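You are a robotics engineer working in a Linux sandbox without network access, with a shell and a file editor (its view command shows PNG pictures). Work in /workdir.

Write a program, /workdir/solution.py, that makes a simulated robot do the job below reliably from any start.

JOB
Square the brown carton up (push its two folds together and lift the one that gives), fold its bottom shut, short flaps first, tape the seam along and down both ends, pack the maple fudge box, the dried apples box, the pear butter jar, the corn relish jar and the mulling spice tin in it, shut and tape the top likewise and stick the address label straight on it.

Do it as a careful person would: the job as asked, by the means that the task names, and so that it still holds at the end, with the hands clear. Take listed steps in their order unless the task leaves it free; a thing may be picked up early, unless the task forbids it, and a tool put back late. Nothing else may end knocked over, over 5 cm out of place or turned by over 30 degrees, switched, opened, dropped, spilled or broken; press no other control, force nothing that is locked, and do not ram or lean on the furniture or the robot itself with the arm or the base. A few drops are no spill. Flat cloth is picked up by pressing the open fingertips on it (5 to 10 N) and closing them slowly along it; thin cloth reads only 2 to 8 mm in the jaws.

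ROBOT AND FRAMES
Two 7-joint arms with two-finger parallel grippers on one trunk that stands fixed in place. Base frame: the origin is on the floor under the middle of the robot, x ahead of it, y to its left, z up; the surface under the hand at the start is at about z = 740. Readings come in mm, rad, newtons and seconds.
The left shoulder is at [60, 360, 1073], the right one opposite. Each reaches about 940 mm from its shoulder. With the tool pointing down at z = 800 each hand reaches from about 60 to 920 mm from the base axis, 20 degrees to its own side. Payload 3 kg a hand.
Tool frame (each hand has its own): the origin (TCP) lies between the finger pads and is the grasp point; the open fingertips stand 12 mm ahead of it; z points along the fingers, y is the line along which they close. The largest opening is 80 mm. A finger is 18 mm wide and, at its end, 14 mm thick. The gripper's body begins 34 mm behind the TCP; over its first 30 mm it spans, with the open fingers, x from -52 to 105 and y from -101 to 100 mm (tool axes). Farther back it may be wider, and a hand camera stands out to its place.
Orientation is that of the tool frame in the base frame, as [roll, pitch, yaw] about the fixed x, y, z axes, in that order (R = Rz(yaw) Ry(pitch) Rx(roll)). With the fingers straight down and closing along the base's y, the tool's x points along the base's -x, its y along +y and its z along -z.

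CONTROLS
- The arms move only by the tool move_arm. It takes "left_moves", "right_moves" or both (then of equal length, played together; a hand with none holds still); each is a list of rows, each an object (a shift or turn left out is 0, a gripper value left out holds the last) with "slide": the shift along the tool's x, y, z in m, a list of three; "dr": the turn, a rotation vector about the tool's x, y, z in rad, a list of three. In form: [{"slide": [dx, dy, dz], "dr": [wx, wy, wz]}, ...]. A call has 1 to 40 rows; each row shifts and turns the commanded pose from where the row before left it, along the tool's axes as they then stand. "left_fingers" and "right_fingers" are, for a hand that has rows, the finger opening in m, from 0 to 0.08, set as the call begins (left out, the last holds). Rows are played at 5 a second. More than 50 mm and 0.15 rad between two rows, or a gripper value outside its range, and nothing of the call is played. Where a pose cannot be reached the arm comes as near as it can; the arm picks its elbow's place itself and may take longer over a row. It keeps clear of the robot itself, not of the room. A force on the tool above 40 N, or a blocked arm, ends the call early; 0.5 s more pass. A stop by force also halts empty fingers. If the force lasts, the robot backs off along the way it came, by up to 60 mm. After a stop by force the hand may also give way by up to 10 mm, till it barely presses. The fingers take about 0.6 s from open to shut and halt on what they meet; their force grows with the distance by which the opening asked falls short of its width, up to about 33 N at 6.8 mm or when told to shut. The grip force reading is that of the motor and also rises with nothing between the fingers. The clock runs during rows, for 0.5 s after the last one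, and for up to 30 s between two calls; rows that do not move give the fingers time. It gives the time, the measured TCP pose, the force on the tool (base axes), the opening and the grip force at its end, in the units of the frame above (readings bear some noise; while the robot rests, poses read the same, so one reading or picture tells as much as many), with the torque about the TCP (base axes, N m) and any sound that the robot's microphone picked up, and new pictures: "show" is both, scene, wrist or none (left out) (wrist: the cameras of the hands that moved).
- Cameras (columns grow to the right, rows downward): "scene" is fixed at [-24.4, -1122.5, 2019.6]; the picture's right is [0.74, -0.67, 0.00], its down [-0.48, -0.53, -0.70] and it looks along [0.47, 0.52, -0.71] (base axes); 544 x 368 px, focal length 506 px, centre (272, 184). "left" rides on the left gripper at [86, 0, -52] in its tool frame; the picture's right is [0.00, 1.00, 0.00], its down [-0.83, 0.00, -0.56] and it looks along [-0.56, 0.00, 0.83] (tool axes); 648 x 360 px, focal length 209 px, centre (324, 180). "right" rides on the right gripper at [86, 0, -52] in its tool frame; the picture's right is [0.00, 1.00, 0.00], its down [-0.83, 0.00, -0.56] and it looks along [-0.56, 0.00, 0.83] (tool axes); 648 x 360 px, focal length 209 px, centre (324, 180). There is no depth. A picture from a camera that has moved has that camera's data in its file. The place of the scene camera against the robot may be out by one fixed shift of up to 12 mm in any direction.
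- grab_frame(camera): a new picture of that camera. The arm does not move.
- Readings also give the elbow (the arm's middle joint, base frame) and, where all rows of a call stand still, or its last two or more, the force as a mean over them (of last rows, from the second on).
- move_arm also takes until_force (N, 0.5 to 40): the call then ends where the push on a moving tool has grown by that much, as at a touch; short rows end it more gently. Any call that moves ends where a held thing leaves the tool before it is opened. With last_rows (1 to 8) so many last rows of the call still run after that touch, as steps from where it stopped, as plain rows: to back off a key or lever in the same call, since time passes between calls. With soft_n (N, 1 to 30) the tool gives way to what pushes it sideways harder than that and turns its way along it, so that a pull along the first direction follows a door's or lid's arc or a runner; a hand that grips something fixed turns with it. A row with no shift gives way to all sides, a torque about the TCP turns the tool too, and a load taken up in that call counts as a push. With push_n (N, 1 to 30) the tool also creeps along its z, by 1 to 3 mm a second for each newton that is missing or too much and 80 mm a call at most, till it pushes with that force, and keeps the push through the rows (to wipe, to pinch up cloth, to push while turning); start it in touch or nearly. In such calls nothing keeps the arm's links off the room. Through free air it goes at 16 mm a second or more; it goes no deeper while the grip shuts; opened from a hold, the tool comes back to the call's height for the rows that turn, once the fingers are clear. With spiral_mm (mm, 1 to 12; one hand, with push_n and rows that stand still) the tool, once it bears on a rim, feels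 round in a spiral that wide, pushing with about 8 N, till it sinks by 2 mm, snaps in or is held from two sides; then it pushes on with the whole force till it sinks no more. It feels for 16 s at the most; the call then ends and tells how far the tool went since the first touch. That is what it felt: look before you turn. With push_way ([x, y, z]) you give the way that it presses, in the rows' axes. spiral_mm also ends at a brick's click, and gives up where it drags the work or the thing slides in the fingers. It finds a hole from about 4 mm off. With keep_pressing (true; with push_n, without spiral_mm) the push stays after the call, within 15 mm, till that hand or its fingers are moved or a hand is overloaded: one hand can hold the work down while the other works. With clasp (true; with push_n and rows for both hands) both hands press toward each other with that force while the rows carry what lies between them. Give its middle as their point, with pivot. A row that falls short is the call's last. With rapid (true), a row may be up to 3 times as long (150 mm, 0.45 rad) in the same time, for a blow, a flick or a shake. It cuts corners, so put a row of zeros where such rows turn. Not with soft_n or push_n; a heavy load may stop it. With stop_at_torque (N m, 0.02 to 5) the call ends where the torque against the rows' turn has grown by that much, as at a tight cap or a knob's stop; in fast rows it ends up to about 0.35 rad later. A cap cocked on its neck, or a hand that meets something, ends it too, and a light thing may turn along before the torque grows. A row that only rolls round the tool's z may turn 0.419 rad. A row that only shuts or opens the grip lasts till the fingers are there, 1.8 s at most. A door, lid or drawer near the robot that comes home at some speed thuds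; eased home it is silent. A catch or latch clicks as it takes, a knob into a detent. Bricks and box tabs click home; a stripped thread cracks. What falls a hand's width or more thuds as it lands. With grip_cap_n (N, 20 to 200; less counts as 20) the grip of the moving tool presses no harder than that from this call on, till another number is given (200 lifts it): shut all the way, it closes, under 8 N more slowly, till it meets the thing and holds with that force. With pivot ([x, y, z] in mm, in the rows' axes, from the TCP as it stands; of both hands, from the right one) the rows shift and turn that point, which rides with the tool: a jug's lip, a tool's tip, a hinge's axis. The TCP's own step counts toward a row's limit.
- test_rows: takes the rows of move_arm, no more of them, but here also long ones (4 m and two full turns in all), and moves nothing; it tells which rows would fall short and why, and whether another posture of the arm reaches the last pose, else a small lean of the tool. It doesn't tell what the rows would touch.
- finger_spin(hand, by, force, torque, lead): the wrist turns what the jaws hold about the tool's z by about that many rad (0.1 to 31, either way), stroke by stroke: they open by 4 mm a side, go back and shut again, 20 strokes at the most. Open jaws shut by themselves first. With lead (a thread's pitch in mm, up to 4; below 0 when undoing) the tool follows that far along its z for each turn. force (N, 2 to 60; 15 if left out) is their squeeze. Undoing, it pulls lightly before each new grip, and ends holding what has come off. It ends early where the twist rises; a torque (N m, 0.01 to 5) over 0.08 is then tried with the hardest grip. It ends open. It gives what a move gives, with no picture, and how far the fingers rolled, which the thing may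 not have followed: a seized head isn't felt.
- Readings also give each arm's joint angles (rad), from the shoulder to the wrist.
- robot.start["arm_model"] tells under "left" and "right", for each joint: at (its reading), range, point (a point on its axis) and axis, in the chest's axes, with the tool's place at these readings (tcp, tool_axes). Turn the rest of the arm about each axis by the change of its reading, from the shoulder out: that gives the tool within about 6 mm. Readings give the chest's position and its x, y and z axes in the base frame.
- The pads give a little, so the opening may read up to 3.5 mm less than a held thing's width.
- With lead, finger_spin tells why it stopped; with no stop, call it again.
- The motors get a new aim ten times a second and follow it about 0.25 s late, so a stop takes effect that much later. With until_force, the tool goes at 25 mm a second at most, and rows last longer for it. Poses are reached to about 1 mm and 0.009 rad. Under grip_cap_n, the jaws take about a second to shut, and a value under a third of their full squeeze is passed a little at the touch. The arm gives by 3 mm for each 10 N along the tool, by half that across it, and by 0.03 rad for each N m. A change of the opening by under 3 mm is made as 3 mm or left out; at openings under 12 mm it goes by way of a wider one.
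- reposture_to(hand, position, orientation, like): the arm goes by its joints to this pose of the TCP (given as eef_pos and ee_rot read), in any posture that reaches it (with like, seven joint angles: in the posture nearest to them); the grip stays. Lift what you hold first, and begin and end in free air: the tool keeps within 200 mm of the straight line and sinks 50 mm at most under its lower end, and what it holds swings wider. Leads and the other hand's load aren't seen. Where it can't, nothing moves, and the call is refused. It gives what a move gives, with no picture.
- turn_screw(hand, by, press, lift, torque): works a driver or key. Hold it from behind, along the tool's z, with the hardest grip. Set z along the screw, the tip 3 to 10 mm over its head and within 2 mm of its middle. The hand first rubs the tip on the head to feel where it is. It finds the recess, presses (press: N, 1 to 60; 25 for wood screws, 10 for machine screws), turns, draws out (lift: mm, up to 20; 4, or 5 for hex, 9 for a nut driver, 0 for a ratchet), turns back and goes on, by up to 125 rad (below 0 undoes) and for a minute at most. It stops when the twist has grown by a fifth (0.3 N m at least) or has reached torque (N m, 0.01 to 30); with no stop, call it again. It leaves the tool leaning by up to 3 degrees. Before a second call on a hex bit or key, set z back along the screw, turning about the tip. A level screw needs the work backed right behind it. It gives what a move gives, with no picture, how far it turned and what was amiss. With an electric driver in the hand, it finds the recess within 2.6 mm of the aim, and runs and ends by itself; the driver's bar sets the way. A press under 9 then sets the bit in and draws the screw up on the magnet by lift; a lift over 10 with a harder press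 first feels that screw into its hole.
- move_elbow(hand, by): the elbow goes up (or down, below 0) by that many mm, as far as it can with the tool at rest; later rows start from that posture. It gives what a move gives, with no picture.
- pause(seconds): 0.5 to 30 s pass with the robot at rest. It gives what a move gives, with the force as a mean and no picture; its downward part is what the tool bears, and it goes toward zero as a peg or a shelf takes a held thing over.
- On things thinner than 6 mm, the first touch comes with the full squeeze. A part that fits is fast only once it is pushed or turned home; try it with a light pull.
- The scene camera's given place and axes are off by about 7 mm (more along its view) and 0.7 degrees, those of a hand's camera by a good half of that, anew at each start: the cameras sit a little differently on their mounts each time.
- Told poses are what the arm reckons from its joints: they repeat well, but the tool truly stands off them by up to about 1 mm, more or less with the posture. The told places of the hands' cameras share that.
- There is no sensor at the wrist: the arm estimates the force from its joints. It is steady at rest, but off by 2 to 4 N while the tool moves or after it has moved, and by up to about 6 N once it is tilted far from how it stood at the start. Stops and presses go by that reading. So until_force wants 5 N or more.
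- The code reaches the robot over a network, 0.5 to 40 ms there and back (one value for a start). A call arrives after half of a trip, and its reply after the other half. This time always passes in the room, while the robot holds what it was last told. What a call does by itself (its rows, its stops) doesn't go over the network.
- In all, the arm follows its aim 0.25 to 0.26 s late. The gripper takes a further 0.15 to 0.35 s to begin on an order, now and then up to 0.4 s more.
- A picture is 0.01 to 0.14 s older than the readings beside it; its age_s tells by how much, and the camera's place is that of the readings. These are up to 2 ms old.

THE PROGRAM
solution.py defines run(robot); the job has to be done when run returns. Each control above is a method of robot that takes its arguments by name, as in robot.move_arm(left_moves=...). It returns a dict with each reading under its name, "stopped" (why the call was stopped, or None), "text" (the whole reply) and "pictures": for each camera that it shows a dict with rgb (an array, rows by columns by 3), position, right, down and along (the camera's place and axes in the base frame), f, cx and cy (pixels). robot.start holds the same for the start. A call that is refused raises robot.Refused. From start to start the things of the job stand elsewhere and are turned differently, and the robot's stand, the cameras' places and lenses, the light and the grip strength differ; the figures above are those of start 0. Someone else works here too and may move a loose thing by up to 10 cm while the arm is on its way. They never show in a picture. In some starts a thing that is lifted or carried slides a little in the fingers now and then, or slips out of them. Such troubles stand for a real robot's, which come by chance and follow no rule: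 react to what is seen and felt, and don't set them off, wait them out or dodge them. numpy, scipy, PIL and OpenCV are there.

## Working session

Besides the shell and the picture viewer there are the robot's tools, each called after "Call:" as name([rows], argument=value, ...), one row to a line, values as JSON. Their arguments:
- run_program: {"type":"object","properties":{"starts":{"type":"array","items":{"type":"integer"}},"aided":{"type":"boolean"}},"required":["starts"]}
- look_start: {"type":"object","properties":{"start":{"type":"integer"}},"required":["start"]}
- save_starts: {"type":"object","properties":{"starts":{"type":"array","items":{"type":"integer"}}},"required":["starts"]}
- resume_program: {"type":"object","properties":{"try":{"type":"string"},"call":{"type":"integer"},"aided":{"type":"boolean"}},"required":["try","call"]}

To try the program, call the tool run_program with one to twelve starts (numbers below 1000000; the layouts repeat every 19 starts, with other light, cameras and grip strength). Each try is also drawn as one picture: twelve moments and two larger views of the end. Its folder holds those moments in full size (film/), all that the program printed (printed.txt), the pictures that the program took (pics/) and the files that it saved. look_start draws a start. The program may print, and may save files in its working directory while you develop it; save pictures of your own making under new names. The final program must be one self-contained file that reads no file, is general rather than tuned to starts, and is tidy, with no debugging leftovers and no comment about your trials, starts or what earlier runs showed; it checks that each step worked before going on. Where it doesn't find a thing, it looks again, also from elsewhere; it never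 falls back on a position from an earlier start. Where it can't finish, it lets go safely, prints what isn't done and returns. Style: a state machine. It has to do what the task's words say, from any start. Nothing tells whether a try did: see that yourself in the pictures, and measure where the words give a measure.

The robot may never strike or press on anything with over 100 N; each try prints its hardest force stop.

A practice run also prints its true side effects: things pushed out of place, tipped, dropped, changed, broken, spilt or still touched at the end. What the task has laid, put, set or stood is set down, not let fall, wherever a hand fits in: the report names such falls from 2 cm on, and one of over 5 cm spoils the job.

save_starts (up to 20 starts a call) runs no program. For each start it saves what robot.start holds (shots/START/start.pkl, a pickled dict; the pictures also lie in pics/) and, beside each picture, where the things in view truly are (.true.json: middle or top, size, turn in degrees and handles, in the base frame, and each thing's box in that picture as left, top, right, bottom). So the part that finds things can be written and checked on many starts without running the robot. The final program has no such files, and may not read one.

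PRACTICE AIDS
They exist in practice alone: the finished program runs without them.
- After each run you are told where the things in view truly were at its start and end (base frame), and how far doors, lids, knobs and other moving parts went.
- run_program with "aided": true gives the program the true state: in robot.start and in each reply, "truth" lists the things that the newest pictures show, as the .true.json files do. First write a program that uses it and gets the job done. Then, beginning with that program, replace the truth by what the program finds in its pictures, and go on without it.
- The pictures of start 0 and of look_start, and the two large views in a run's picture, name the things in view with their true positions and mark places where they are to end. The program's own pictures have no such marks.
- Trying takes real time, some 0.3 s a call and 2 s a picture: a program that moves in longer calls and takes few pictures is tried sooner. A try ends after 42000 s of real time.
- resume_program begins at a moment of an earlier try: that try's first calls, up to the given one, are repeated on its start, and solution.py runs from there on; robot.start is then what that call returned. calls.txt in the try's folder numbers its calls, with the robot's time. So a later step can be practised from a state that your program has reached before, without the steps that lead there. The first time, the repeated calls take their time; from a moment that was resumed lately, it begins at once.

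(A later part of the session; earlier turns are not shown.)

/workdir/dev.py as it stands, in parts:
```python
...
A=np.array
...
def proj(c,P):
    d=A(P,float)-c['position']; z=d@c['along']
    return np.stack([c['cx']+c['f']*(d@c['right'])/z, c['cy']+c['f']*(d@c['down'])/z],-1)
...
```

Call:
run_program(starts=[19,20,27,32], aided=true)

```text
start 19: the program ran to its end; ended at 10 s after 9 calls; force stops 0; side effects: none; picture: runs/057_start19/film.png
truly, at the start (base frame, mm): brown carton middle [713.0, -334.0, 742.0], turned -105.0 degrees; maple fudge box middle [730.0, -41.0, 758.0], turned -6.0 degrees; brown carton inside top [665.0, -321.0, 818.0], turned -105.0 degrees; dried apples box middle [689.0, 59.0, 762.0], turned -91.0 degrees; pear butter jar middle [617.0, -113.0, 763.0], turned -144.0 degrees; corn relish jar middle [612.0, 47.0, 763.0], turned -121.0 degrees; mulling spice tin middle [671.0, 160.0, 760.0], turned -81.0 degrees; address label middle [887.0, -43.0, 815.0], turned -117.0 degrees; brown carton back bottom flap middle [584.0, -455.0, 751.0], turned to 0.0 degrees (shut 90.0, open 0.0); brown carton front bottom flap middle [623.0, -310.0, 742.0], turned to 0.0 degrees (shut 90.0, open 0.0); brown carton left bottom flap middle [634.0, -282.0, 748.0], turned to 0.0 degrees (shut 90.0, open 0.0); brown carton back wall middle [675.0, -479.0, 751.0], turned to 178.0 degrees (shut 90.0, open 0.0); brown carton left wall middle [721.0, -305.0, 748.0], turned to 2.0 degrees (shut 90.0, open 0.0); brown carton back top flap middle [766.0, -503.0, 751.0], turned to 0.0 degrees (shut 90.0, open 0.0); brown carton front top flap middle [804.0, -358.0, 742.0], turned to 0.0 degrees (shut 90.0, open 0.0);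 brown carton left top flap middle [808.0, -328.0, 748.0], turned to 0.0 degrees (shut 90.0, open 0.0)
truly, at the end (base frame, mm): brown carton middle [713.0, -334.0, 742.0], turned -105.0 degrees; maple fudge box middle [730.0, -41.0, 758.0], turned -6.0 degrees; brown carton inside top [665.0, -321.0, 818.0], turned -105.0 degrees; dried apples box middle [689.0, 59.0, 762.0], turned -91.0 degrees; pear butter jar middle [617.0, -113.0, 763.0], turned -144.0 degrees; corn relish jar middle [612.0, 47.0, 763.0], turned -121.0 degrees; mulling spice tin middle [671.0, 160.0, 760.0], turned -81.0 degrees; address label middle [887.0, -43.0, 815.0], turned -117.0 degrees; brown carton back wall middle [675.0, -479.0, 751.0], turned to 178.0 degrees (shut 90.0, open 0.0); brown carton back top flap middle [766.0, -503.0, 751.0], turned to 0.0 degrees (shut 90.0, open 0.0); brown carton back bottom flap middle [584.0, -455.0, 751.0], turned to 0.0 degrees (shut 90.0, open 0.0); brown carton left wall middle [721.0, -305.0, 748.0], turned to 2.0 degrees (shut 90.0, open 0.0); brown carton front top flap middle [804.0, -358.0, 742.0], turned to 0.0 degrees (shut 90.0, open 0.0); brown carton left top flap middle [808.0, -328.0, 748.0], turned to 0.0 degrees (shut 90.0, open 0.0); brown carton front bottom flap middle [623.0, -310.0, 742.0], turned to 0.0 degrees (shut 90.0, open 0.0); brown carton left bottom flap middle [634.0, -282.0, 748.0], turned to 0.0 degrees (shut 90.0, open 0.0)
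truly, parts that move: brown carton back bottom flap turns from 90 (shut) to 0 (open) degrees: 0 at the start, 0 to 0 on the way, 0 at the end; brown carton front bottom flap turns from 90 (shut) to 0 (open) degrees: 0 at the start, 0 to 0 on the way, 0 at the end; brown carton left bottom flap turns from 90 (shut) to 0 (open) degrees: 0 at the start, 0 to 0 on the way, 0 at the end; brown carton back wall turns from 90 (shut) to 0 (open) degrees: 178 at the start, 178 to 178 on the way, 178 at the end; brown carton left wall turns from 90 (shut) to 0 (open) degrees: 2 at the start, 2 to 2 on the way, 2 at the end; brown carton back top flap turns from 90 (shut) to 0 (open) degrees: 0 at the start, 0 to 0 on the way, 0 at the end; brown carton front top flap turns from 90 (shut) to 0 (open) degrees: 0 at the start, 0 to 0 on the way, 0 at the end; brown carton left top flap turns from 90 (shut) to 0 (open) degrees: 0 at the start, 0 to 0 on the way, 0 at the end

start 20: the program ran to its end; ended at 11 s after 9 calls; force stops 0; side effects: none; picture: runs/057_start20/film.png
truly, at the start (base frame, mm): brown carton middle [731.0, -300.0, 742.0], turned -75.0 degrees; maple fudge box middle [741.0, 8.0, 758.0], turned 94.0 degrees; brown carton inside top [683.0, -312.0, 818.0], turned -75.0 degrees; dried apples box middle [610.0, -7.0, 762.0], turned 148.0 degrees; pear butter jar middle [603.0, -142.0, 763.0], turned 79.0 degrees; corn relish jar middle [789.0, -105.0, 763.0], turned 3.0 degrees; mulling spice tin middle [711.0, -102.0, 760.0], turned -16.0 degrees; address label middle [850.0, 19.0, 815.0], turned -72.0 degrees; brown carton back bottom flap middle [678.0, -469.0, 751.0], turned to 0.0 degrees (shut 90.0, open 0.0); brown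 carton front bottom flap middle [640.0, -324.0, 742.0], turned to 0.0 degrees (shut 90.0, open 0.0); brown carton left bottom flap middle [636.0, -294.0, 748.0], turned to 0.0 degrees (shut 90.0, open 0.0); brown carton back wall middle [769.0, -445.0, 751.0], turned to 178.0 degrees (shut 90.0, open 0.0); brown carton left wall middle [723.0, -271.0, 748.0], turned to 2.0 degrees (shut 90.0, open 0.0); label feeder middle [875.0, 27.0, 777.0], turned -72.0 degrees; brown carton back top flap middle [860.0, -421.0, 751.0], turned to 0.0 degrees (shut 90.0, open 0.0); brown carton front top flap middle [822.0, -276.0, 742.0], turned to 0.0 degrees (shut 90.0, open 0.0)
truly, at the end (base frame, mm): brown carton middle [731.0, -300.0, 742.0], turned -75.0 degrees; maple fudge box middle [741.0, 8.0, 758.0], turned 94.0 degrees; brown carton inside top [683.0, -312.0, 818.0], turned -75.0 degrees; dried apples box middle [610.0, -7.0, 762.0], turned 148.0 degrees; pear butter jar middle [603.0, -142.0, 763.0], turned 79.0 degrees; corn relish jar middle [789.0, -105.0, 763.0], turned 3.0 degrees; mulling spice tin middle [711.0, -102.0, 760.0], turned -16.0 degrees; address label middle [850.0, 19.0, 815.0], turned -72.0 degrees; brown carton back bottom flap middle [678.0, -469.0, 751.0], turned to 0.0 degrees (shut 90.0, open 0.0); brown carton back wall middle [769.0, -445.0, 751.0], turned to 178.0 degrees (shut 90.0, open 0.0); brown carton front bottom flap middle [640.0, -324.0, 742.0], turned to 0.0 degrees (shut 90.0, open 0.0); brown carton back top flap middle [860.0, -421.0, 751.0], turned to 0.0 degrees (shut 90.0, open 0.0); brown carton left bottom flap middle [636.0, -294.0, 748.0], turned to 0.0 degrees (shut 90.0, open 0.0); brown carton left wall middle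 [723.0, -271.0, 748.0], turned to 2.0 degrees (shut 90.0, open 0.0); brown carton front top flap middle [822.0, -276.0, 742.0], turned to 0.0 degrees (shut 90.0, open 0.0); brown carton left top flap middle [810.0, -248.0, 748.0], turned to 0.0 degrees (shut 90.0, open 0.0)
truly, parts that move: brown carton back bottom flap turns from 90 (shut) to 0 (open) degrees: 0 at the start, 0 to 0 on the way, 0 at the end; brown carton front bottom flap turns from 90 (shut) to 0 (open) degrees: 0 at the start, 0 to 0 on the way, 0 at the end; brown carton left bottom flap turns from 90 (shut) to 0 (open) degrees: 0 at the start, 0 to 0 on the way, 0 at the end; brown carton back wall turns from 90 (shut) to 0 (open) degrees: 178 at the start, 178 to 178 on the way, 178 at the end; brown carton left wall turns from 90 (shut) to 0 (open) degrees: 2 at the start, 2 to 2 on the way, 2 at the end; brown carton back top flap turns from 90 (shut) to 0 (open) degrees: 0 at the start, 0 to 0 on the way, 0 at the end; brown carton front top flap turns from 90 (shut) to 0 (open) degrees: 0 at the start, 0 to 0 on the way, 0 at the end; brown carton left top flap turns from 90 (shut) to 0 (open) degrees: 0 at the start, 0 to 0 on the way, 0 at the end

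start 27: the program ran to its end; ended at 11 s after 9 calls; force stops 0; side effects: none; picture: runs/057_start27/film.png
truly, at the start (base frame, mm): brown carton middle [672.0, -370.0, 742.0], turned -81.0 degrees; maple fudge box middle [706.0, -142.0, 758.0], turned -126.0 degrees; brown carton inside top [623.0, -378.0, 818.0], turned -81.0 degrees; dried apples box middle [745.0, -26.0, 762.0], turned -31.0 degrees; pear butter jar middle [604.0, -150.0, 763.0], turned -89.0 degrees; corn relish jar middle [607.0, -72.0, 763.0], turned 130.0 degrees; mulling spice tin middle [659.0, 67.0, 760.0], turned 158.0 degrees; address label middle [861.0, -50.0, 815.0], turned -81.0 degrees; brown carton left bottom flap middle [579.0, -355.0, 748.0], turned to 0.0 degrees (shut 90.0, open 0.0); brown carton front bottom flap middle [579.0, -385.0, 742.0], turned to 0.0 degrees (shut 90.0, open 0.0); brown carton left wall middle [667.0, -340.0, 748.0], turned to 2.0 degrees (shut 90.0, open 0.0); brown carton back bottom flap middle [603.0, -533.0, 751.0], turned to 0.0 degrees (shut 90.0, open 0.0); brown carton back wall middle [696.0, -518.0, 751.0], turned to 178.0 degrees (shut 90.0, open 0.0); brown carton left top flap middle [756.0, -326.0, 748.0], turned to 0.0 degrees (shut 90.0, open 0.0); brown carton front top flap middle [765.0, -355.0, 742.0], turned to 0.0 degrees (shut 90.0, open 0.0); brown carton back top flap middle [788.0, -503.0, 751.0], turned to 0.0 degrees (shut 90.0, open 0.0)
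truly, at the end (base frame, mm): maple fudge box middle [706.0, -142.0, 758.0], turned -126.0 degrees; brown carton inside top [623.0, -378.0, 818.0], turned -81.0 degrees; dried apples box middle [745.0, -26.0, 762.0], turned -31.0 degrees; pear butter jar middle [604.0, -150.0, 763.0], turned -89.0 degrees; corn relish jar middle [607.0, -72.0, 763.0], turned 130.0 degrees; mulling spice tin middle [659.0, 67.0, 760.0], turned 158.0 degrees; address label middle [861.0, -50.0, 815.0], turned -81.0 degrees; brown carton back wall middle [696.0, -518.0, 751.0], turned to 178.0 degrees (shut 90.0, open 0.0); brown carton back top flap middle [788.0, -503.0, 751.0], turned to 0.0 degrees (shut 90.0, open 0.0); brown carton left wall middle [667.0, -340.0, 748.0], turned to 2.0 degrees (shut 90.0, open 0.0); brown carton back bottom flap middle [603.0, -533.0, 751.0], turned to 0.0 degrees (shut 90.0, open 0.0); brown carton front top flap middle [765.0, -355.0, 742.0], turned to 0.0 degrees (shut 90.0, open 0.0); brown carton left top flap middle [756.0, -326.0, 748.0], turned to 0.0 degrees (shut 90.0, open 0.0); brown carton front bottom flap middle [579.0, -385.0, 742.0], turned to 0.0 degrees (shut 90.0, open 0.0); brown carton left bottom flap middle [579.0, -355.0, 748.0], turned to 0.0 degrees (shut 90.0, open 0.0); label feeder middle [887.0, -46.0, 777.0], turned -81.0 degrees
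truly, parts that move: brown carton left bottom flap turns from 90 (shut) to 0 (open) degrees: 0 at the start, 0 to 0 on the way, 0 at the end; brown carton front bottom flap turns from 90 (shut) to 0 (open) degrees: 0 at the start, 0 to 0 on the way, 0 at the end; brown carton left wall turns from 90 (shut) to 0 (open) degrees: 2 at the start, 2 to 2 on the way, 2 at the end; brown carton back bottom flap turns from 90 (shut) to 0 (open) degrees: 0 at the start, 0 to 0 on the way, 0 at the end; brown carton back wall turns from 90 (shut) to 0 (open) degrees: 178 at the start, 178 to 178 on the way, 178 at the end; brown carton left top flap turns from 90 (shut) to 0 (open) degrees: 0 at the start, 0 to 0 on the way, 0 at the end; brown carton front top flap turns from 90 (shut) to 0 (open) degrees: 0 at the start, 0 to 0 on the way, 0 at the end; brown carton back top flap turns from 90 (shut) to 0 (open) degrees: 0 at the start, 0 to 0 on the way, 0 at the end

start 32: the program ran to its end; ended at 11 s after 9 calls; force stops 0; side effects: none; picture: runs/057_start32/film.png
truly, at the start (base frame, mm): brown carton middle [743.0, -163.0, 742.0], turned -98.0 degrees; maple fudge box middle [773.0, 66.0, 758.0], turned -69.0 degrees; brown carton inside top [694.0, -156.0, 818.0], turned -98.0 degrees; dried apples box middle [728.0, 201.0, 762.0], turned -74.0 degrees; pear butter jar middle [656.0, -2.0, 763.0], turned 32.0 degrees; corn relish jar middle [678.0, 300.0, 763.0], turned 165.0 degrees; mulling spice tin middle [674.0, 88.0, 760.0], turned -64.0 degrees; address label middle [894.0, 60.0, 815.0], turned -60.0 degrees; brown carton back bottom flap middle [629.0, -298.0, 751.0], turned to 0.0 degrees (shut 90.0, open 0.0); brown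 carton front bottom flap middle [650.0, -150.0, 742.0], turned to 0.0 degrees (shut 90.0, open 0.0); brown carton left bottom flap middle [658.0, -121.0, 748.0], turned to 0.0 degrees (shut 90.0, open 0.0); brown carton back wall middle [722.0, -312.0, 751.0], turned to 178.0 degrees (shut 90.0, open 0.0); brown carton left wall middle [747.0, -134.0, 748.0], turned to 2.0 degrees (shut 90.0, open 0.0); brown carton back top flap middle [815.0, -325.0, 751.0], turned to 0.0 degrees (shut 90.0, open 0.0)
truly, at the end (base frame, mm): brown carton middle [743.0, -163.0, 742.0], turned -98.0 degrees; maple fudge box middle [773.0, 66.0, 758.0], turned -69.0 degrees; brown carton inside top [694.0, -156.0, 818.0], turned -98.0 degrees; dried apples box middle [728.0, 201.0, 762.0], turned -74.0 degrees; pear butter jar middle [656.0, -2.0, 763.0], turned 32.0 degrees; corn relish jar middle [678.0, 300.0, 763.0], turned 165.0 degrees; mulling spice tin middle [674.0, 88.0, 760.0], turned -64.0 degrees; address label middle [894.0, 60.0, 815.0], turned -60.0 degrees; brown carton left bottom flap middle [658.0, -121.0, 748.0], turned to 0.0 degrees (shut 90.0, open 0.0); brown carton right wall middle [717.0, -342.0, 744.0], turned to 2.0 degrees (shut 90.0, open 0.0); brown carton back wall middle [722.0, -312.0, 751.0], turned to 178.0 degrees (shut 90.0, open 0.0); brown carton front bottom flap middle [650.0, -150.0, 742.0], turned to 0.0 degrees (shut 90.0, open 0.0); brown carton right bottom flap middle [628.0, -329.0, 744.0], turned to -0.0 degrees (shut 90.0, open 0.0); brown carton right top flap middle [806.0, -354.0, 744.0], turned to -0.0 degrees (shut 90.0, open 0.0); brown carton back bottom flap middle [629.0, -298.0, 751.0], turned to 0.0 degrees (shut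 90.0, open 0.0); brown carton back top flap middle [815.0, -325.0, 751.0], turned to 0.0 degrees (shut 90.0, open 0.0)
truly, parts that move: brown carton back bottom flap turns from 90 (shut) to 0 (open) degrees: 0 at the start, 0 to 0 on the way, 0 at the end; brown carton front bottom flap turns from 90 (shut) to 0 (open) degrees: 0 at the start, 0 to 0 on the way, 0 at the end; brown carton left bottom flap turns from 90 (shut) to 0 (open) degrees: 0 at the start, 0 to 0 on the way, 0 at the end; brown carton back wall turns from 90 (shut) to 0 (open) degrees: 178 at the start, 178 to 178 on the way, 178 at the end; brown carton left wall turns from 90 (shut) to 0 (open) degrees: 2 at the start, 2 to 2 on the way, 2 at the end; brown carton back top flap turns from 90 (shut) to 0 (open) degrees: 0 at the start, 0 to 0 on the way, 0 at the end; brown carton front top flap turns from 90 (shut) to 0 (open) degrees: 0 at the start, 0 to 0 on the way, 0 at the end; brown carton left top flap turns from 90 (shut) to 0 (open) degrees: 0 at the start, 0 to 0 on the way, 0 at the end
```

```bash
cd /workdir; ls -la --time-style=full-iso runs/05[7-9]*/survey.pkl runs/06*/survey.pkl
```

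```text
-rw-r--r-- 1 agent agent 4206093 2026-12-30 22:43:47.164050561 +0000 runs/057_start19/survey.pkl
-rw-r--r-- 1 agent agent 4206252 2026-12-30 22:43:47.402039177 +0000 runs/057_start20/survey.pkl
-rw-r--r-- 1 agent agent 4206049 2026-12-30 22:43:42.931148598 +0000 runs/057_start27/survey.pkl
-rw-r--r-- 1 agent agent 4207009 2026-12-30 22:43:46.487409011 +0000 runs/057_start32/survey.pklls: cannot access 'runs/06*/survey.pkl': No such file or directory
```

```bash
cd /workdir && python3 - <<'EOF'
from dev import *
d=pickle.load(open('runs/057_start27/survey.pkl','rb')); v=[x['rgb'] for x in d['views']]
print(d['views'][0].keys(), d['truth'].keys()); print(d['truth']['red tape gun'])
Image.fromarray(np.vstack([np.hstack(v[k:k+2]) for k in (0,2,4)])).save('v/a.png')
EOF
```

```text
dict_keys(['position', 'right', 'down', 'along', 'f', 'cx', 'cy', 'age_s', 'rgb', 'hand', 'tool', 'width']) dict_keys(['brown carton', 'maple fudge box', 'brown carton inside', 'dried apples box', 'pear butter jar', 'corn relish jar', 'mulling spice tin', 'address label', 'brown carton left bottom flap', 'brown carton front bottom flap', 'brown carton left wall', 'brown carton back bottom flap', 'brown carton back wall', 'brown carton left top flap', 'brown carton front top flap', 'brown carton back top flap', 'label feeder'])Traceback (most recent call last):
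  File "<stdin>", line 3, in <module>
KeyError: 'red tape gun'
```

View /workdir/v/a.png

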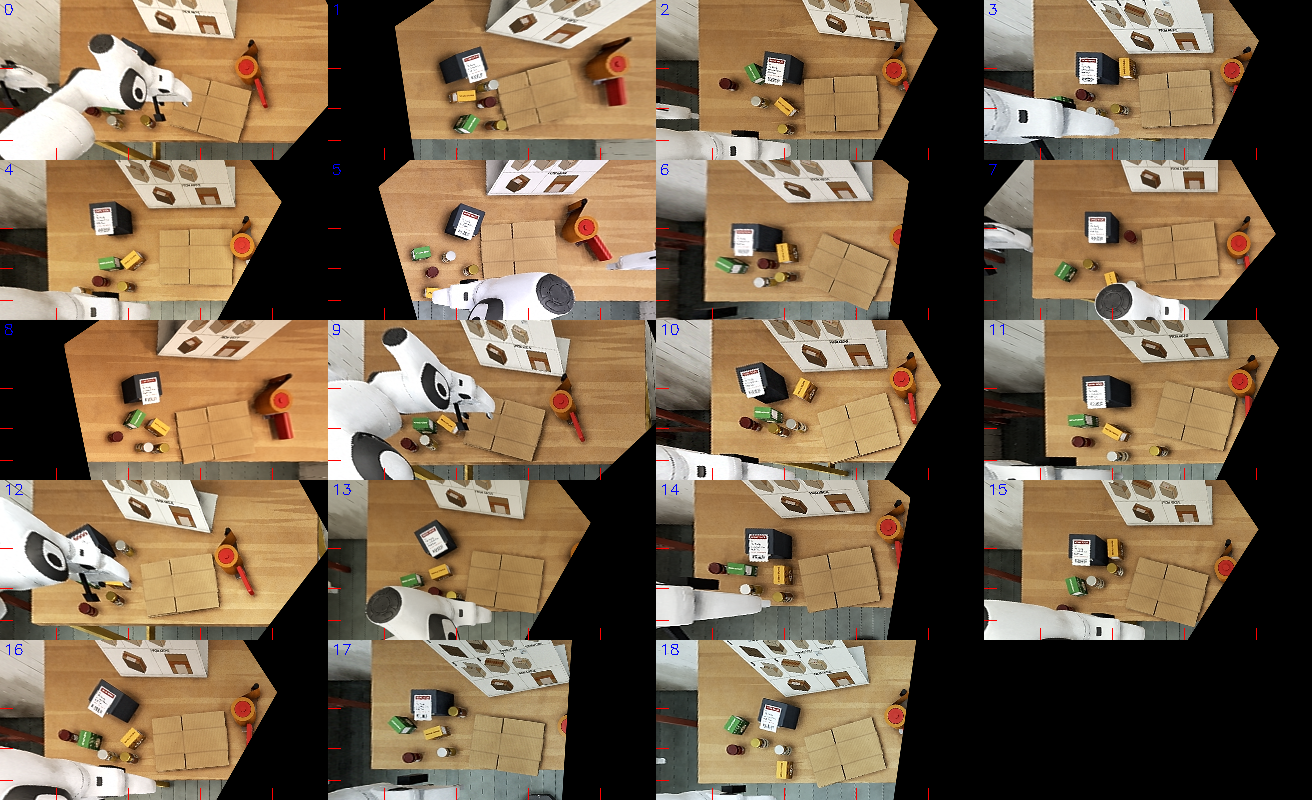

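```bash
cd /workdir && python3 - <<'EOF'
from dev import *
d=pickle.load(open('runs/057_start27/survey.pkl','rb')); v=[x['rgb'] for x in d['views']]
Image.fromarray(np.vstack([np.hstack(v[k:k+2]) for k in (0,2,4)])).save('v/a.png')
for s in (19,20,32):
    d=pickle.load(open(f'runs/057_start{s}/survey.pkl','rb')); print(d['truth'].get('red tape gun'), d['views'][0]['f'],d['views'][1]['f'])
EOF
grep -l "red tape gun" runs/05[0-4]*/* 2>/dev/null | head
```

```text
{'name': 'red tape gun', 'centre': [833.0, -622.0, 769.0], 'size': [307.0, 125.0, 58.0], 'yaw': 18.0, 'tilt': 0, 'foot_top_z': [740.0, 798.0], 'handles': [[749.0, -667.0, 769.0]]} 209.4 209.4
{'name': 'red tape gun', 'centre': [845.0, -678.0, 769.0], 'size': [307.0, 125.0, 58.0], 'yaw': 8.0, 'tilt': 0, 'foot_top_z': [740.0, 798.0], 'handles': [[754.0, -708.0, 769.0]]} 209.4 209.4
{'name': 'red tape gun', 'centre': [813.0, -621.0, 769.0], 'size': [307.0, 125.0, 58.0], 'yaw': -2.0, 'tilt': 0, 'foot_top_z': [740.0, 798.0], 'handles': [[719.0, -636.0, 769.0]]} 209.4 209.4
runs/050_start9/solution.py
runs/051_start9/solution.py
runs/052_start9/solution.py
runs/053_start9/solution.py
runs/054_start9/solution.py
```

View /workdir/v/a.png

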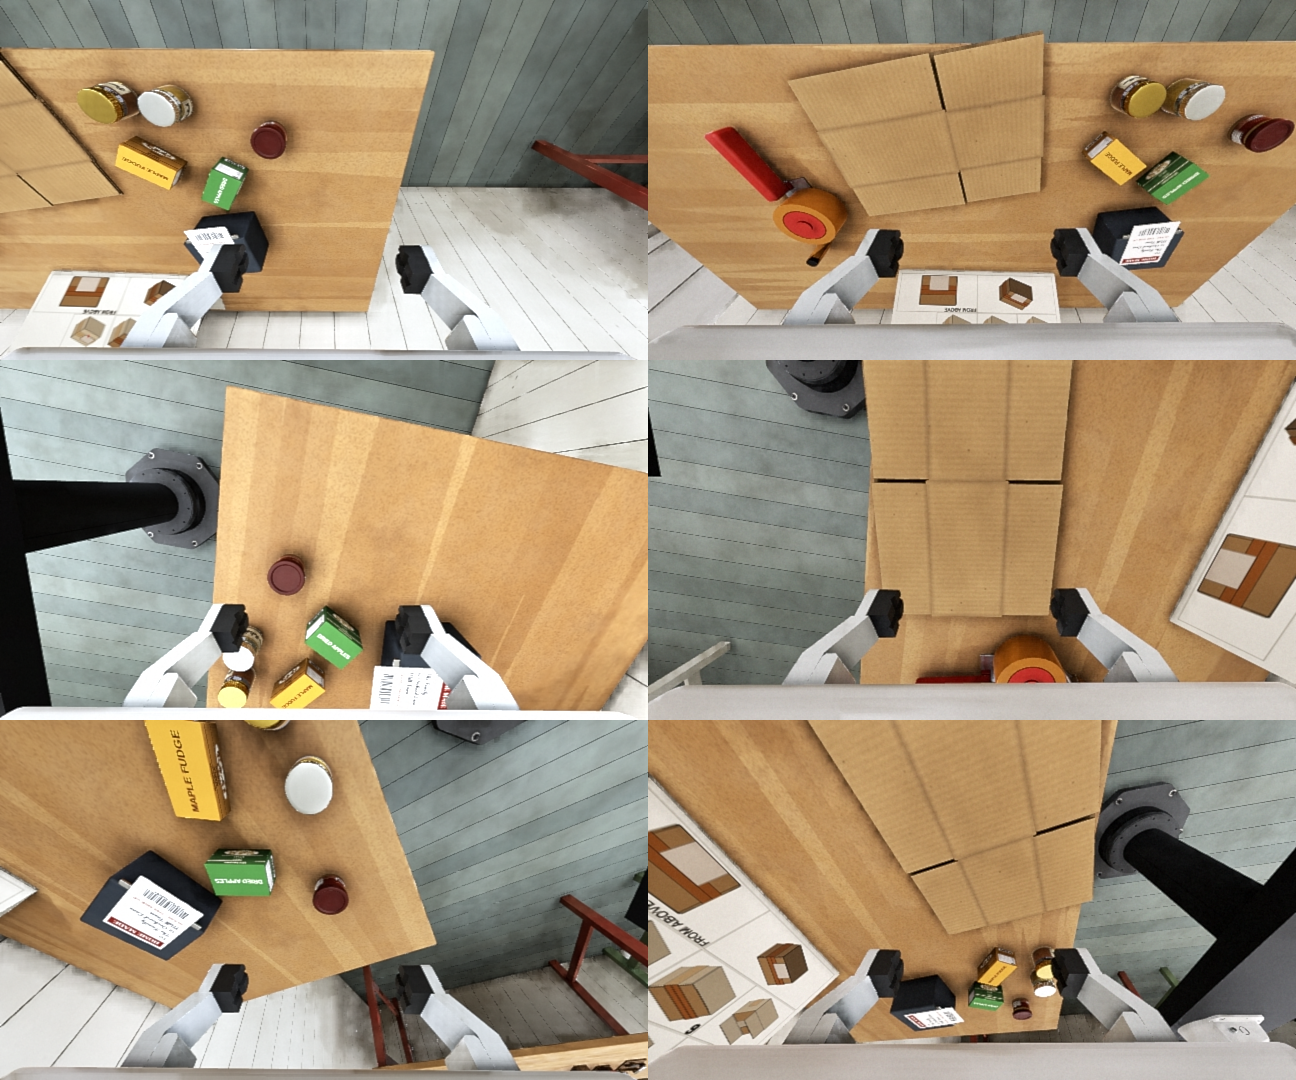

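```bash
cd /workdir && ls runs | tr '\n' ' '; for r in 013 029; do echo "== $r"; sed -n '/^def test(b/,$p' runs/${r}_start9/solution.py | tail -n +3; cat runs/${r}_start9/printed.txt | cut -c1-220; done; head -3 runs/029_start9/calls.txt; ls runs/029_start9
```

```text
002_start0 003_start0 004_start0 005_start17 006_start17 007_start9 008_start9 009_start9 010_start9 011_start9 012_start9 013_start9 014_start9 015_start9 016_start9 017_start9 018_start9 019_start9 020_start9 021_start9 022_start9 023_start9 024_start9 025_start9 026_start9 027_start9 028_start9 029_start9 030_start9 031_start9 032_start9 033_start9 034_start9 035_start9 036_start9 037_start9 038_start9 039_start9 040_start9 041_start9 042_start9 043_start9 044_start9 045_start9 046_start9 047_start9 048_start9 049_start9 050_start9 051_start9 052_start9 053_start9 054_start9 055_start9 056_start9 057_start19 057_start20 057_start27 057_start32 == 013
#6 dragged [644, -121, 742] -90.0 0 fb=0 ft=0 kb=0 kt=0 kw=178 lb=0 lt=0 lw=2
#10 touch [644, -121, 742] -90.0 0 fb=0 ft=0 kb=0 kt=0 kw=178 lb=0 lt=0 lw=2 rb=0 rt=0 rw=2
[ 0.6  0.  -0.2] [ 0.6 -1.9 -0.1]
#13 a=5 [644, -121, 742] -90.0 0 fb=0 ft=0 kb=0 kt=0 kw=178 lb=0 lt=0 lw=2 rb=0 rt=0 rw=2
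[ 1.3 -0.7 -0.4] [-0.9 -1.8 -0.9]
#16 a=10 [644, -121, 742] -90.0 0 fb=0 ft=0 kb=0 kt=0 kw=178 lb=0 lt=0 lw=2 rb=0 rt=0 rw=2
[ 0.8 -0.4 -0.4] [-1.9  0.4 -0.9]
#19 a=20 [644, -121, 742] -90.0 0 fb=0 ft=0 kb=0 kt=0 kw=178 lb=0 lt=0 lw=2 rb=0 rt=0 rw=2
[ 1.1 -0.3  0.2] [-1.9 -0.3 -0.8]
#22 a=30 [644, -121, 742] -90.0 0 kb=0 kt=0 kw=178 lb=0 lt=0 lw=2 rb=0 rt=0 rw=2
[ 1.6 -0.7  0. ] [-2.7 -0.1 -1.2]
#25 a=45 [644, -121, 742] -90.0 0 fb=0 ft=0 kb=0 kw=178 lb=0 lt=0 lw=2 rb=0 rt=0 rw=2
[ 1.2 -0.1  0. ] [-0.6 -1.5 -0.2]
#28 a=60 [644, -121, 742] -90.0 0 fb=0 ft=0 kb=0 kt=0 kw=178 lb=0 lt=0 lw=2 rb=0 rt=0 rw=2
== 029
#8 ready [575, -136, 871] -57.0 90 fb=0 ft=0 kb=0 kt=1 kw=106 lb=0 lt=0 lw=73 rb=0 rt=0 rw=73
      fb[ 575 -136  927] rb[ 706 -203  923] lb[590 -24 923] kb[721 -91 927]
#10 (-10, 55) [580, -153, 872] -58.0 90 fb=0 kb=0 kt=1 kw=88 lb=3 lt=0 lw=91 rb=3 rt=0 rw=91
     [ 0.6 -1.6 -0.8] [0.8 1.6 2.4]
#12 (10, 53) [582, -155, 871] -56.0 90 fb=0 kb=0 kt=0 kw=88 lb=20 lt=0 lw=91 rb=20 rt=0 rw=91
     [ 3.5 -2.7  0.7] [-3.1  2.3  1.7]
#14 (22, 46) [582, -155, 871] -56.0 90 fb=0 kb=0 kt=0 kw=88 lb=34 lt=0 lw=91 rb=34 rt=0 rw=91
     [ 3.2 -1.2  1.7] [-1.8  1.3  3. ]
#16 (24, 30) [582, -155, 871] -56.0 90 fb=0 kb=0 kt=0 kw=88 lb=51 lt=0 lw=91 rb=51 rt=0 rw=91
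     [-1.1 -1.7  7.6] [1.5 1.4 9. ]
#18 (24, 15) [582, -155, 871] -56.0 90 fb=0 kb=0 kt=0 kw=88 lb=77 lt=0 lw=91 rb=79 rt=0 rw=91
     [-3.  -0.6  8.6] [4.5 2.1 9.5]
#20 (24, 3) [582, -155, 871] -56.0 90 fb=0 kb=0 kt=0 kw=88 lb=105 lt=0 lw=91 rb=106 rt=0 rw=91
     [-2.3 -1.8  7. ] [3.3 0.6 7.4]
      fb[ 582 -155  927] rb[ 704 -200  923] lb[585 -22 923] kb[707 -67 927]
#23 off [581, -154, 871] -55.0 90 fb=0 ft=0 kb=0 kt=0 kw=90 lb=52 lt=0 lw=89 rb=53 rt=0 rw=89
      fb[ 581 -154  927] rb[ 706 -199  923] lb[584 -23 923] kb[709 -68 927]
1 2.8 s move_arm
2 5.1 s move_arm
3 9.2 s move_arm
calls.txt
film
film.png
log.txt
pics
printed.txt
solution.py
```

```bash
cd /workdir && for r in 018 019 020 021 022 023 024 025 026 027 028 029; do echo "== $r $(wc -l < runs/${r}_start9/calls.txt) $(wc -l < runs/${r}_start9/log.txt) $(cmp -l runs/${r}_start9/calls.txt runs/029_start9/calls.txt 2>/dev/null | head -1)"; done; for r in 025 027 028 029; do echo "== $r"; sed -n '/^def run(robot/,$p' runs/${r}_start9/solution.py; done
```

```text
== 018 36 31 394  63  67
== 019 50 29 394  63  67
== 020 31 22 354  60  62
== 021 34 27 594  66  65
== 022 44 25 594  64  65
== 023 48 33 912  61  63
== 024 62 25 1172  71  70
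== 025 83 37 1542  63  62
== 026 91 21 1759  61  67
== 027 99 17 1756  64  63
== 028 120 47 1756  64  63
== 029 111 40 
== 025
def run(robot):
    b=start(robot); c=level(645,-145,0,-88); y=c.yaw; ax=c.R[:,1]
    R=lambda x,z,t=0: place((-9,0,12),tilted(y+180,t),c.at(x,0,z))
    P=lambda d,z: Pose(c.at(35,-131+d,z),axes(ax,-c.R[:,0]))
    b.go(LEFT,b.aim[LEFT].moved(vec(0,40,20)).raised(800),Pose((540,0,900),down(90)),Pose((480,-100,850),P(0,0).R),P(-30,742),opening=30)
    b.picture(LEFT); say(np.degrees(b.joints(LEFT)))
    b.go(LEFT,P(10,742),step=10); b.grip(LEFT,0); say(b.width(LEFT),b.force(LEFT))
    def arc(a,r=140): 
        t=math.radians(a); return R(105+150*math.cos(t)+3.5*math.sin(t) if a<90 else 105+r*math.cos(t)+3.5*math.sin(t), 743+(150*math.sin(t)-10 if a<90 else r*math.sin(t)-3.5*math.cos(t)))
    b.go(RIGHT,arc(23).moved(vec(0,-30,60)),arc(23).moved(vec(0,-15,0)))
    for top in (100,120,135,150):
        b.go(RIGHT,*[arc(k) for k in np.arange(23 if top==100 else 40,top+1,5)],step=15); say(b.force(LEFT),b.force(RIGHT))
        tell(b,'top %d'%top,LEFT)
        b.go(RIGHT,*[arc(k) for k in np.arange(top,29,-5)],step=15)
        tell(b,'   back',LEFT)
    b.picture('scene')
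== 027
def run(robot):
    b=start(robot)
    G=lambda z,t=3: Pose((656,-55,z),turn(EX,-t)@down(180))
    b.go(LEFT,Pose((580,-100,1030),b.aim[LEFT].R),G(1020),step=15,swing=5); 
    b.go(LEFT,G(997),G(991,0),step=4); tell(b,'down',LEFT,RIGHT); say(b.force(LEFT))
    b.grip(LEFT,30); b.go(LEFT,G(1060,0)); tell(b,'free',LEFT,RIGHT,'scene'); where('')
    b.go(LEFT,lookat((680,160,1120),(680,-130,900),(0,-1,0))); tell(b,'look',LEFT); where('')
== 028
def run(robot):
    b=start(robot)
    H=vec(565,-131,923); n=vec(1,0,0); R=tilted(-90,-25)
    T=lambda d,z: place((0,0,12),R,H+n*d+vec(0,22,z+4))
    b.go(RIGHT,T(-40,120),T(-30,55),opening=0); b.picture(LEFT)
    for a in (15,30,45,60,75,90):
        t=math.radians(a); b.go(RIGHT,T(55*math.sin(t)-14+6,55*math.cos(t)+2*math.sin(t)),step=6); tell(b,'a=%d'%a,LEFT); say('    ',b.force(RIGHT)); where()
    for d,z in ((44,-12),(42,-24)):
        b.go(RIGHT,T(d,z),step=6); tell(b,'z=%d'%z,LEFT); say('    ',b.force(RIGHT)); where()
    b.go(RIGHT,T(42,120),step=15); tell(b,'off',LEFT,RIGHT); where()
== 029
def run(robot):
    b=start(robot)
    stand(b)
    b.follow({LEFT:[short_pose(B,top,1,-60,130,20),short_pose(B,top,1,-40,55)],RIGHT:[short_pose(B,top,-1,-60,130,20),short_pose(B,top,-1,-40,55)]},fingers={LEFT:40,RIGHT:40})
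    tell(b,'ready',LEFT,RIGHT,'scene'); where()
    for p in ((-10,55),(10,53),(22,46),(24,30),(24,15),(24,3)):
        shorts(b,[p]); tell(b,p,'scene'); say('    ',B.R.T@b.force(LEFT),B.R.T@b.force(RIGHT))
    where()
    shorts(b,[(24,30),(-30,70)]); tell(b,'off','scene',LEFT); where()
```

```bash
cd /workdir && sed -n '/^def stand(/,/^def run/p' runs/029_start9/solution.py; for r in 021 022 023 024 026; do echo "== $r"; sed -n '/^def run(robot/,$p' runs/${r}_start9/solution.py; cut -c1-150 runs/${r}_start9/printed.txt | sed 's/[fklr][bt]=-\?[0-9]* \?//g'; done; cut -c1-200 runs/029_start9/log.txt | head -12
```

```text
def stand(b):
    G=lambda z,t=3: Pose(B.at(19-36,74,z),turn(B.R[:,0],t)@down(yaw_of(B.R[:,0])+180-2))
    b.go(LEFT,G(285),step=15,swing=5); b.go(LEFT,G(258),G(251,0),step=4)
    b.grip(LEFT,30); b.go(LEFT,G(330,0))
def shorts(b,path):
    b.follow({LEFT:[short_pose(B,top,1,*p) for p in path],RIGHT:[short_pose(B,top,-1,*p) for p in path]},step=8)
def run(robot):
== 021
def run(robot):
    b=start(robot); c=level(644,-121,0,-90); y=c.yaw; ax=c.R[:,1]
    L=lambda x,z,t=-1: place((-9,0,12),tilted(y,t),c.at(x,0,z))
    R=lambda x,z,t=2: place((-9,0,12),tilted(y+180,t),c.at(x,0,z))
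    b.follow({LEFT:[L(-120,770)],RIGHT:[R(270,770)]},fingers={LEFT:60,RIGHT:60})
    b.follow({LEFT:[L(-112,744),L(-108,738)],RIGHT:[R(270,742),R(260,742)]},step=5)
    for x in (248,242,236,230,224,218):
        b.go(RIGHT,R(x,742),step=2)
        say(x,c.inv()@b.pose(LEFT).at(-9,0,12),c.inv()@b.pose(RIGHT).at(-9,0,12),b.force(LEFT),b.force(RIGHT))
        tell(b,'',LEFT)
        if TRUTH['brown carton left wall']['now']>5: break
    b.picture(RIGHT)
248 [-108.6    2.4  740.3] [250.8  -0.2 742.4] [0.3 4.5 4.7] [-0.5 -7.5 -0.1]
#4  [643, -117, 742] -90.0 0 kw=178 lw=2
242 [-111.2    3.1  740.3] [248.1   0.3 742.2] [1.2 7.4 5.6] [ -1.1 -12.6   1.3]
#6  [643, -115, 742] -90.0 0 kw=178 lw=2
236 [-114.3    4.3  740.4] [244.5   0.4 742.2] [ 0.2 15.6  6.8] [ -1.  -19.9   1. ]
#8  [644, -111, 742] -90.0 0 kw=178 lw=2
230 [-117.2    5.1  740.3] [241.7   0.7 742.3] [ 0.1 20.7  8.5] [ -1.4 -25.1   1.1]
#10  [644, -108, 742] -90.0 0 kw=178 lw=2
224 [-120.1    5.9  740.3] [238.8   0.5 742.2] [ 1.9 26.4  9.2] [ -0.7 -30.8   0.7]
#12  [644, -106, 742] -90.0 0 kw=178 lw=2
218 [-123.     6.5  740.5] [235.9   0.6 742.4] [ 2.1 31.4 11.4] [ -0.7 -36.3   0.6]
#14  [644, -103, 742] -90.0 0 kw=178 lw=2
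== 022
def run(robot):
    b=start(robot); c=level(644,-121,0,-90); y=c.yaw; ax=c.R[:,1]
    L=lambda x,z,t=-1: place((-9,0,12),tilted(y,t),c.at(x,0,z))
    R=lambda x,z,t=2: place((-9,0,12),tilted(y+180,t),c.at(x,0,z))
    b.aim={LEFT:L(-108,738),RIGHT:R(224,742)}
    for z,t in ((746,2),(750,3),(755,4),(760,6),(770,10),(780,15)):
        b.follow({LEFT:[L(-108,738,-t)],RIGHT:[R(224,z,t)]},step=2,swing=1)
        say(z,c.inv()@b.pose(LEFT).at(-9,0,12),c.inv()@b.pose(RIGHT).at(-9,0,12),b.force(LEFT),b.force(RIGHT))
        tell(b,'',LEFT)
    b.picture(RIGHT)
746 [-120.6    5.7  740.4] [238.4   0.6 745.2] [ 2.1 26.8 10.5] [ -0.4 -28.   -1.4]
#2  [644, -105, 743] -90.0 0 kw=178 lw=2
750 [-120.8    7.   740.5] [237.9   0.4 749.9] [ 1.4 27.8 12.2] [ -2.7 -28.6  -1.7]
#4  [644, -105, 744] -90.0 1 kw=178 lw=2
755 [-120.7    6.4  740.4] [237.9   0.3 755.1] [ 1.  29.2  9.9] [ -2.2 -28.2  -2.1]
#6  [644, -105, 745] -90.0 2 kw=178 lw=2
760 [-120.7    6.5  740.5] [237.7   1.  761. ] [ 1.2 27.7  9.9] [ -1.4 -27.8  -0.6]
#8  [644, -105, 747] -90.0 3 kw=178 lw=2
770 [-120.4    6.7  740.2] [237.6   1.2 771.8] [ 1.  27.7 10.3] [ -0.4 -26.3   0. ]
#10  [644, -106, 750] -90.0 5 kw=178 lw=2
780 [-120.1    5.8  740.4] [237.    0.7 782.2] [-1.2 26.  11.8] [ -0.6 -24.7   0.6]
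#12  [644, -107, 753] -90.0 6 kw=178 lw=2
== 023
def run(robot):
    b=start(robot); c=level(644,-121,0,-90); y=c.yaw; ax=c.R[:,1]
    L=lambda x,z,t=-1: place((-9,0,12),tilted(y,t),c.at(x,0,z))
    R=lambda x,z,t=2: place((-9,0,12),tilted(y+180,t),c.at(x,0,z))
    b.aim={LEFT:L(-108,738),RIGHT:R(224,742)}
    for z,t in ((742,0),(746,0),(750,1),(755,2),(760,3),(765,4),(770,6),(780,9)):
        b.follow({LEFT:[L(-108,738+t*.3,t)],RIGHT:[R(224,z,-t)]},step=2,swing=1)
        say(z,c.inv()@b.pose(LEFT).at(-9,0,12),c.inv()@b.pose(RIGHT).at(-9,0,12),b.force(LEFT),b.force(RIGHT))
        tell(b,'',LEFT)
    b.picture(RIGHT)
742 [-120.7    6.1  740.4] [238.4   0.2 742.1] [ 2.3 28.2 10.8] [ -0.4 -28.7   1.5]
#2  [644, -105, 742] -90.0 0 kw=178 lw=2 rw=2
746 [-120.5    6.1  740.4] [238.6   0.  745.3] [ 2.4 27.6 10.8] [ -1.4 -27.4  -1.4]
#4  [644, -105, 742] -90.0 0 kw=176 lw=3 rw=3
750 [-120.9    6.2  740.4] [238.    0.5 750.3] [ 1.8 27.5 10.3] [ -1.3 -29.   -1.7]
#6  [644, -105, 742] -90.0 0 kw=174 lw=5 rw=5
755 [-120.8    5.8  740.6] [237.8  -0.1 755.4] [ 1.9 26.9 11. ] [ -0.8 -27.9   0. ]
#8  [644, -105, 742] -90.0 0 kw=173 lw=7 rw=7
760 [-120.4    5.8  740.9] [237.4   0.2 760.9] [ 0.3 26.1 11. ] [ -1.  -26.7   0.8]
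#10  [644, -105, 742] -90.0 0 kw=170 lw=9 rw=9
765 [-120.1    6.2  741.3] [237.    0.4 765.7] [ 0.9 25.  11. ] [ -1.3 -27.    1.5]
#12  [644, -106, 742] -90.0 0 kw=169 lw=11 rw=11
770 [-120.     6.2  742. ] [236.    0.3 770.9] [ 1.2 25.7 10.1] [ -0.5 -24.7   2.5]
#14  [644, -106, 742] -90.0 0 kw=166 lw=13 rw=13
780 [-119.7    6.2  743. ] [234.1   0.9 781.3] [ 3.4 22.9  8.7] [  0.1 -21.6   3.7]
#16  [644, -106, 743] -90.0 0 kw=162 lw=17 rw=17
== 024
def run(robot):
    b=start(robot); c=level(644,-121,0,-90); y=c.yaw; ax=c.R[:,1]
    L=lambda x,z,t=-1: place((-9,0,12),tilted(y,t),c.at(x,0,z))
    R=lambda x,z,t=2: place((-9,0,12),tilted(y+180,t),c.at(x,0,z))
    b.aim={LEFT:L(-108,738+2.7,9),RIGHT:R(224,780,-9)}
    def arc(a): 
        r=math.radians(a); return 105-5+150*math.cos(r)+3.5*math.sin(r), 743+150*math.sin(r)-8
    last=18
    for a in (30,45,60,75):
        As=np.linspace(last,a,5)[1:]; last=a
        b.follow({LEFT:[L(-110,741+9*min(28,k*.5)/28,min(28,k*.5)) for k in As],RIGHT:[R(*arc(k),0) for k in As]},step=12,swing=4)
        say(a,c.inv()@b.pose(LEFT).at(-9,0,12),c.inv()@b.pose(RIGHT).at(-9,0,12),b.force(LEFT),b.force(RIGHT))
        tell(b,'',RIGHT)
    b.picture('scene')
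    b.go(RIGHT,b.aim[RIGHT].moved(vec(0,-20,30)),step=5); tell(b,'released','scene')
    b.go(RIGHT,b.aim[RIGHT].moved(vec(0,-60,60)),step=20); tell(b,'released','scene')
    robot.pause(seconds=10); tell(b,'later','scene')
30 [-113.6    2.9  745. ] [236.4   0.7 809.9] [1.4 7.1 2.3] [ -0.5 -12.    0.1]
#2  [642, -112, 753] -90.0 5 kw=164 lw=15 rw=15
45 [-111.7    2.4  747.1] [211.   -0.  841.3] [ 1.8  3.5 -0.9] [-0.9 -6.  -0.4]
#4  [641, -114, 745] -90.0 1 kw=137 lw=43 rw=43
60 [-111.7    2.5  749.2] [180.3   0.4 865.4] [ 2.6  3.8 -1.4] [-0.5 -4.5 -0.4]
#6  [642, -114, 745] -89.0 2 kw=120 lw=60 rw=59
75 [-110.8    2.2  749.2] [143.7   0.2 879.7] [ 2.5  3.  -1.4] [-1.1 -3.   0.7]
#8  [641, -116, 746] -90.0 2 kw=103 lw=76 rw=76
#11 released [641, -116, 765] -89.0 8 kw=122 lw=57 rw=57
#13 released [645, -145, 742] -88.0 0 kw=156 lw=23 rw=23
#14 later [645, -145, 742] -88.0 0 kw=156 lw=23 rw=23
== 026
def run(robot):
    b=start(robot)
    b.go(RIGHT,b.aim[RIGHT].raised(950),Pose((600,-500,1000),down(90)))
    tell(b,'before',RIGHT,'scene')
    g=b.aim[LEFT]; say(g.p,g.R)
    hinge=g.R[:,0]*np.sign(g.R[1,0])
    P=lambda p,a: Pose(p,turn(hinge,a)@g.R)
    b.go(LEFT,P(g.p+vec(0,0,80),0),step=12); tell(b,'lifted',LEFT,RIGHT)
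    b.go(LEFT,P((540,-150,950),45),P((560,-130,1030),90),step=15,swing=4); tell(b,'hanging',LEFT,RIGHT,'scene'); say(np.degrees(b.joints(LEFT)))
    b.go(LEFT,P((560,-130,1030),76),step=15,swing=4); tell(b,'hanging',LEFT,RIGHT)
#3 before [644, -144, 742] -88.0 0 kw=104 lw=75 rw=75
[ 523.8 -183.3  742.7] [[-0.  0.  1.]
 [ 1.  0.  0.]
 [-0.  1. -0.]]
#6 lifted [644, -144, 819] -88.0 3 kw=104 lw=75 rw=75
#10 hanging [554, -95, 908] -88.0 94 kw=105 lw=74 rw=74
[ 42.9  29.1   1.9  83.7  -0.7  67.2 -43.6]
#13 hanging [583, -93, 910] -88.0 80 kw=105 lw=74 rw=74
  #1 t=139 L[ 594 -167 1025] e[-0.3 -0.2  0.2]/0.2 F[ 2.3 -0.3  0.1] w3.2 
  #2 t=141 L[ 594 -167  995] e[ 0.2 -0.2  3.7]/0.3 F[0.2 2.8 6. ] w3.2 
  #3 t=143 L[ 594 -166  995] e[ 0.3 -0.1  3.6]/0.3 F[1.9 1.4 0.4] w30.3 
  #4 t=144 L[ 594 -167 1069] e[-0.1 -0.8 -0.9]/0.2 F[1.1 0.2 0.1] w30.3 
  #5 t=148 L[558  13 980] e[-0.9  0.4  0.1]/0.2 F[ 2.2 -0.4  1.6] w40.3 R[ 731 -233  980] e[ 0.2 -0.3  0. ]/0.1 F[-3.1  0.7  1.3] w40.0 
  #6 picture left
  #7 picture right
  #8 picture scene
#8 ready [575, -136, 871] -57.0 90 fb=0 ft=0 kb=0 kt=1 kw=106 lb=0 lt=0 lw=73 rb=0 rt=0 rw=73
      fb[ 575 -136  927] rb[ 706 -203  923] lb[590 -24 923] kb[721 -91 927]
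  #9 t=150 L[575 -11 980] e[-1.1  0.3  0.5]/0.3 F[ 1.   1.4 -0.8] w40.5 R[ 715 -209  979] e[ 0.8 -1.  -0.7]/0.1 F[-1.8 -0.3  2.4] w40.0 
  #10 picture scene
```

```bash
cd /workdir && cat > /tmp/g.py <<'EOF'
from dev import *
ims=[]
for s,k in ((20,1),(20,3),(32,3),(19,3)):
    d=pickle.load(open(f'runs/057_start{s}/survey.pkl','rb')); g=d['truth']['red tape gun']; c=d['views'][k]
    for q in ('position','right','down','along'): c[q]=A(c[q],float)
    a=np.radians(g['yaw']); u=A([np.cos(a),np.sin(a),0]); v=A([-u[1],u[0],0]); o=A(g['handles'][0]); 
    X,Y=np.meshgrid(np.arange(-100,300,0.625),np.arange(110,-90,-0.625))
    P=o+X[...,None]*u+Y[...,None]*v; P[...,2]=795
    uv=proj(c,P).astype(np.float32)-.5; im=cv2.remap(c['rgb'],uv[...,0],uv[...,1],cv2.INTER_CUBIC)
    for x in range(-100,300,50): cv2.line(im,(int((x+100)/.625),0),(int((x+100)/.625),320),(0,255,255)); cv2.putText(im,str(x),(int((x+100)/.625)+2,12),0,.4,(0,0,255))
    for y in range(-50,110,50): cv2.line(im,(0,int((110-y)/.625)),(640,int((110-y)/.625)),(0,255,255)); cv2.putText(im,str(y),(2,int((110-y)/.625)-2),0,.4,(0,0,255))
    ims.append(im); print(s,(c['position']-o)@u,(c['position']-o)@v,(A(g['centre'])-o)@u,(A(g['centre'])-o)@v)
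Image.fromarray(np.vstack([np.hstack(ims[:2]),np.hstack(ims[2:])])).save('v/a.png')
EOF
PYTHONPATH=. python3 /tmp/g.py
```

```text
Traceback (most recent call last):
  File "/tmp/g.py", line 1, in <module>
    from dev import *
  File "/workdir/dev.py", line 1, in <module>
    import numpy as np, json, pickle, cv2, glob, os
ModuleNotFoundError: No module named 'cv2'
```

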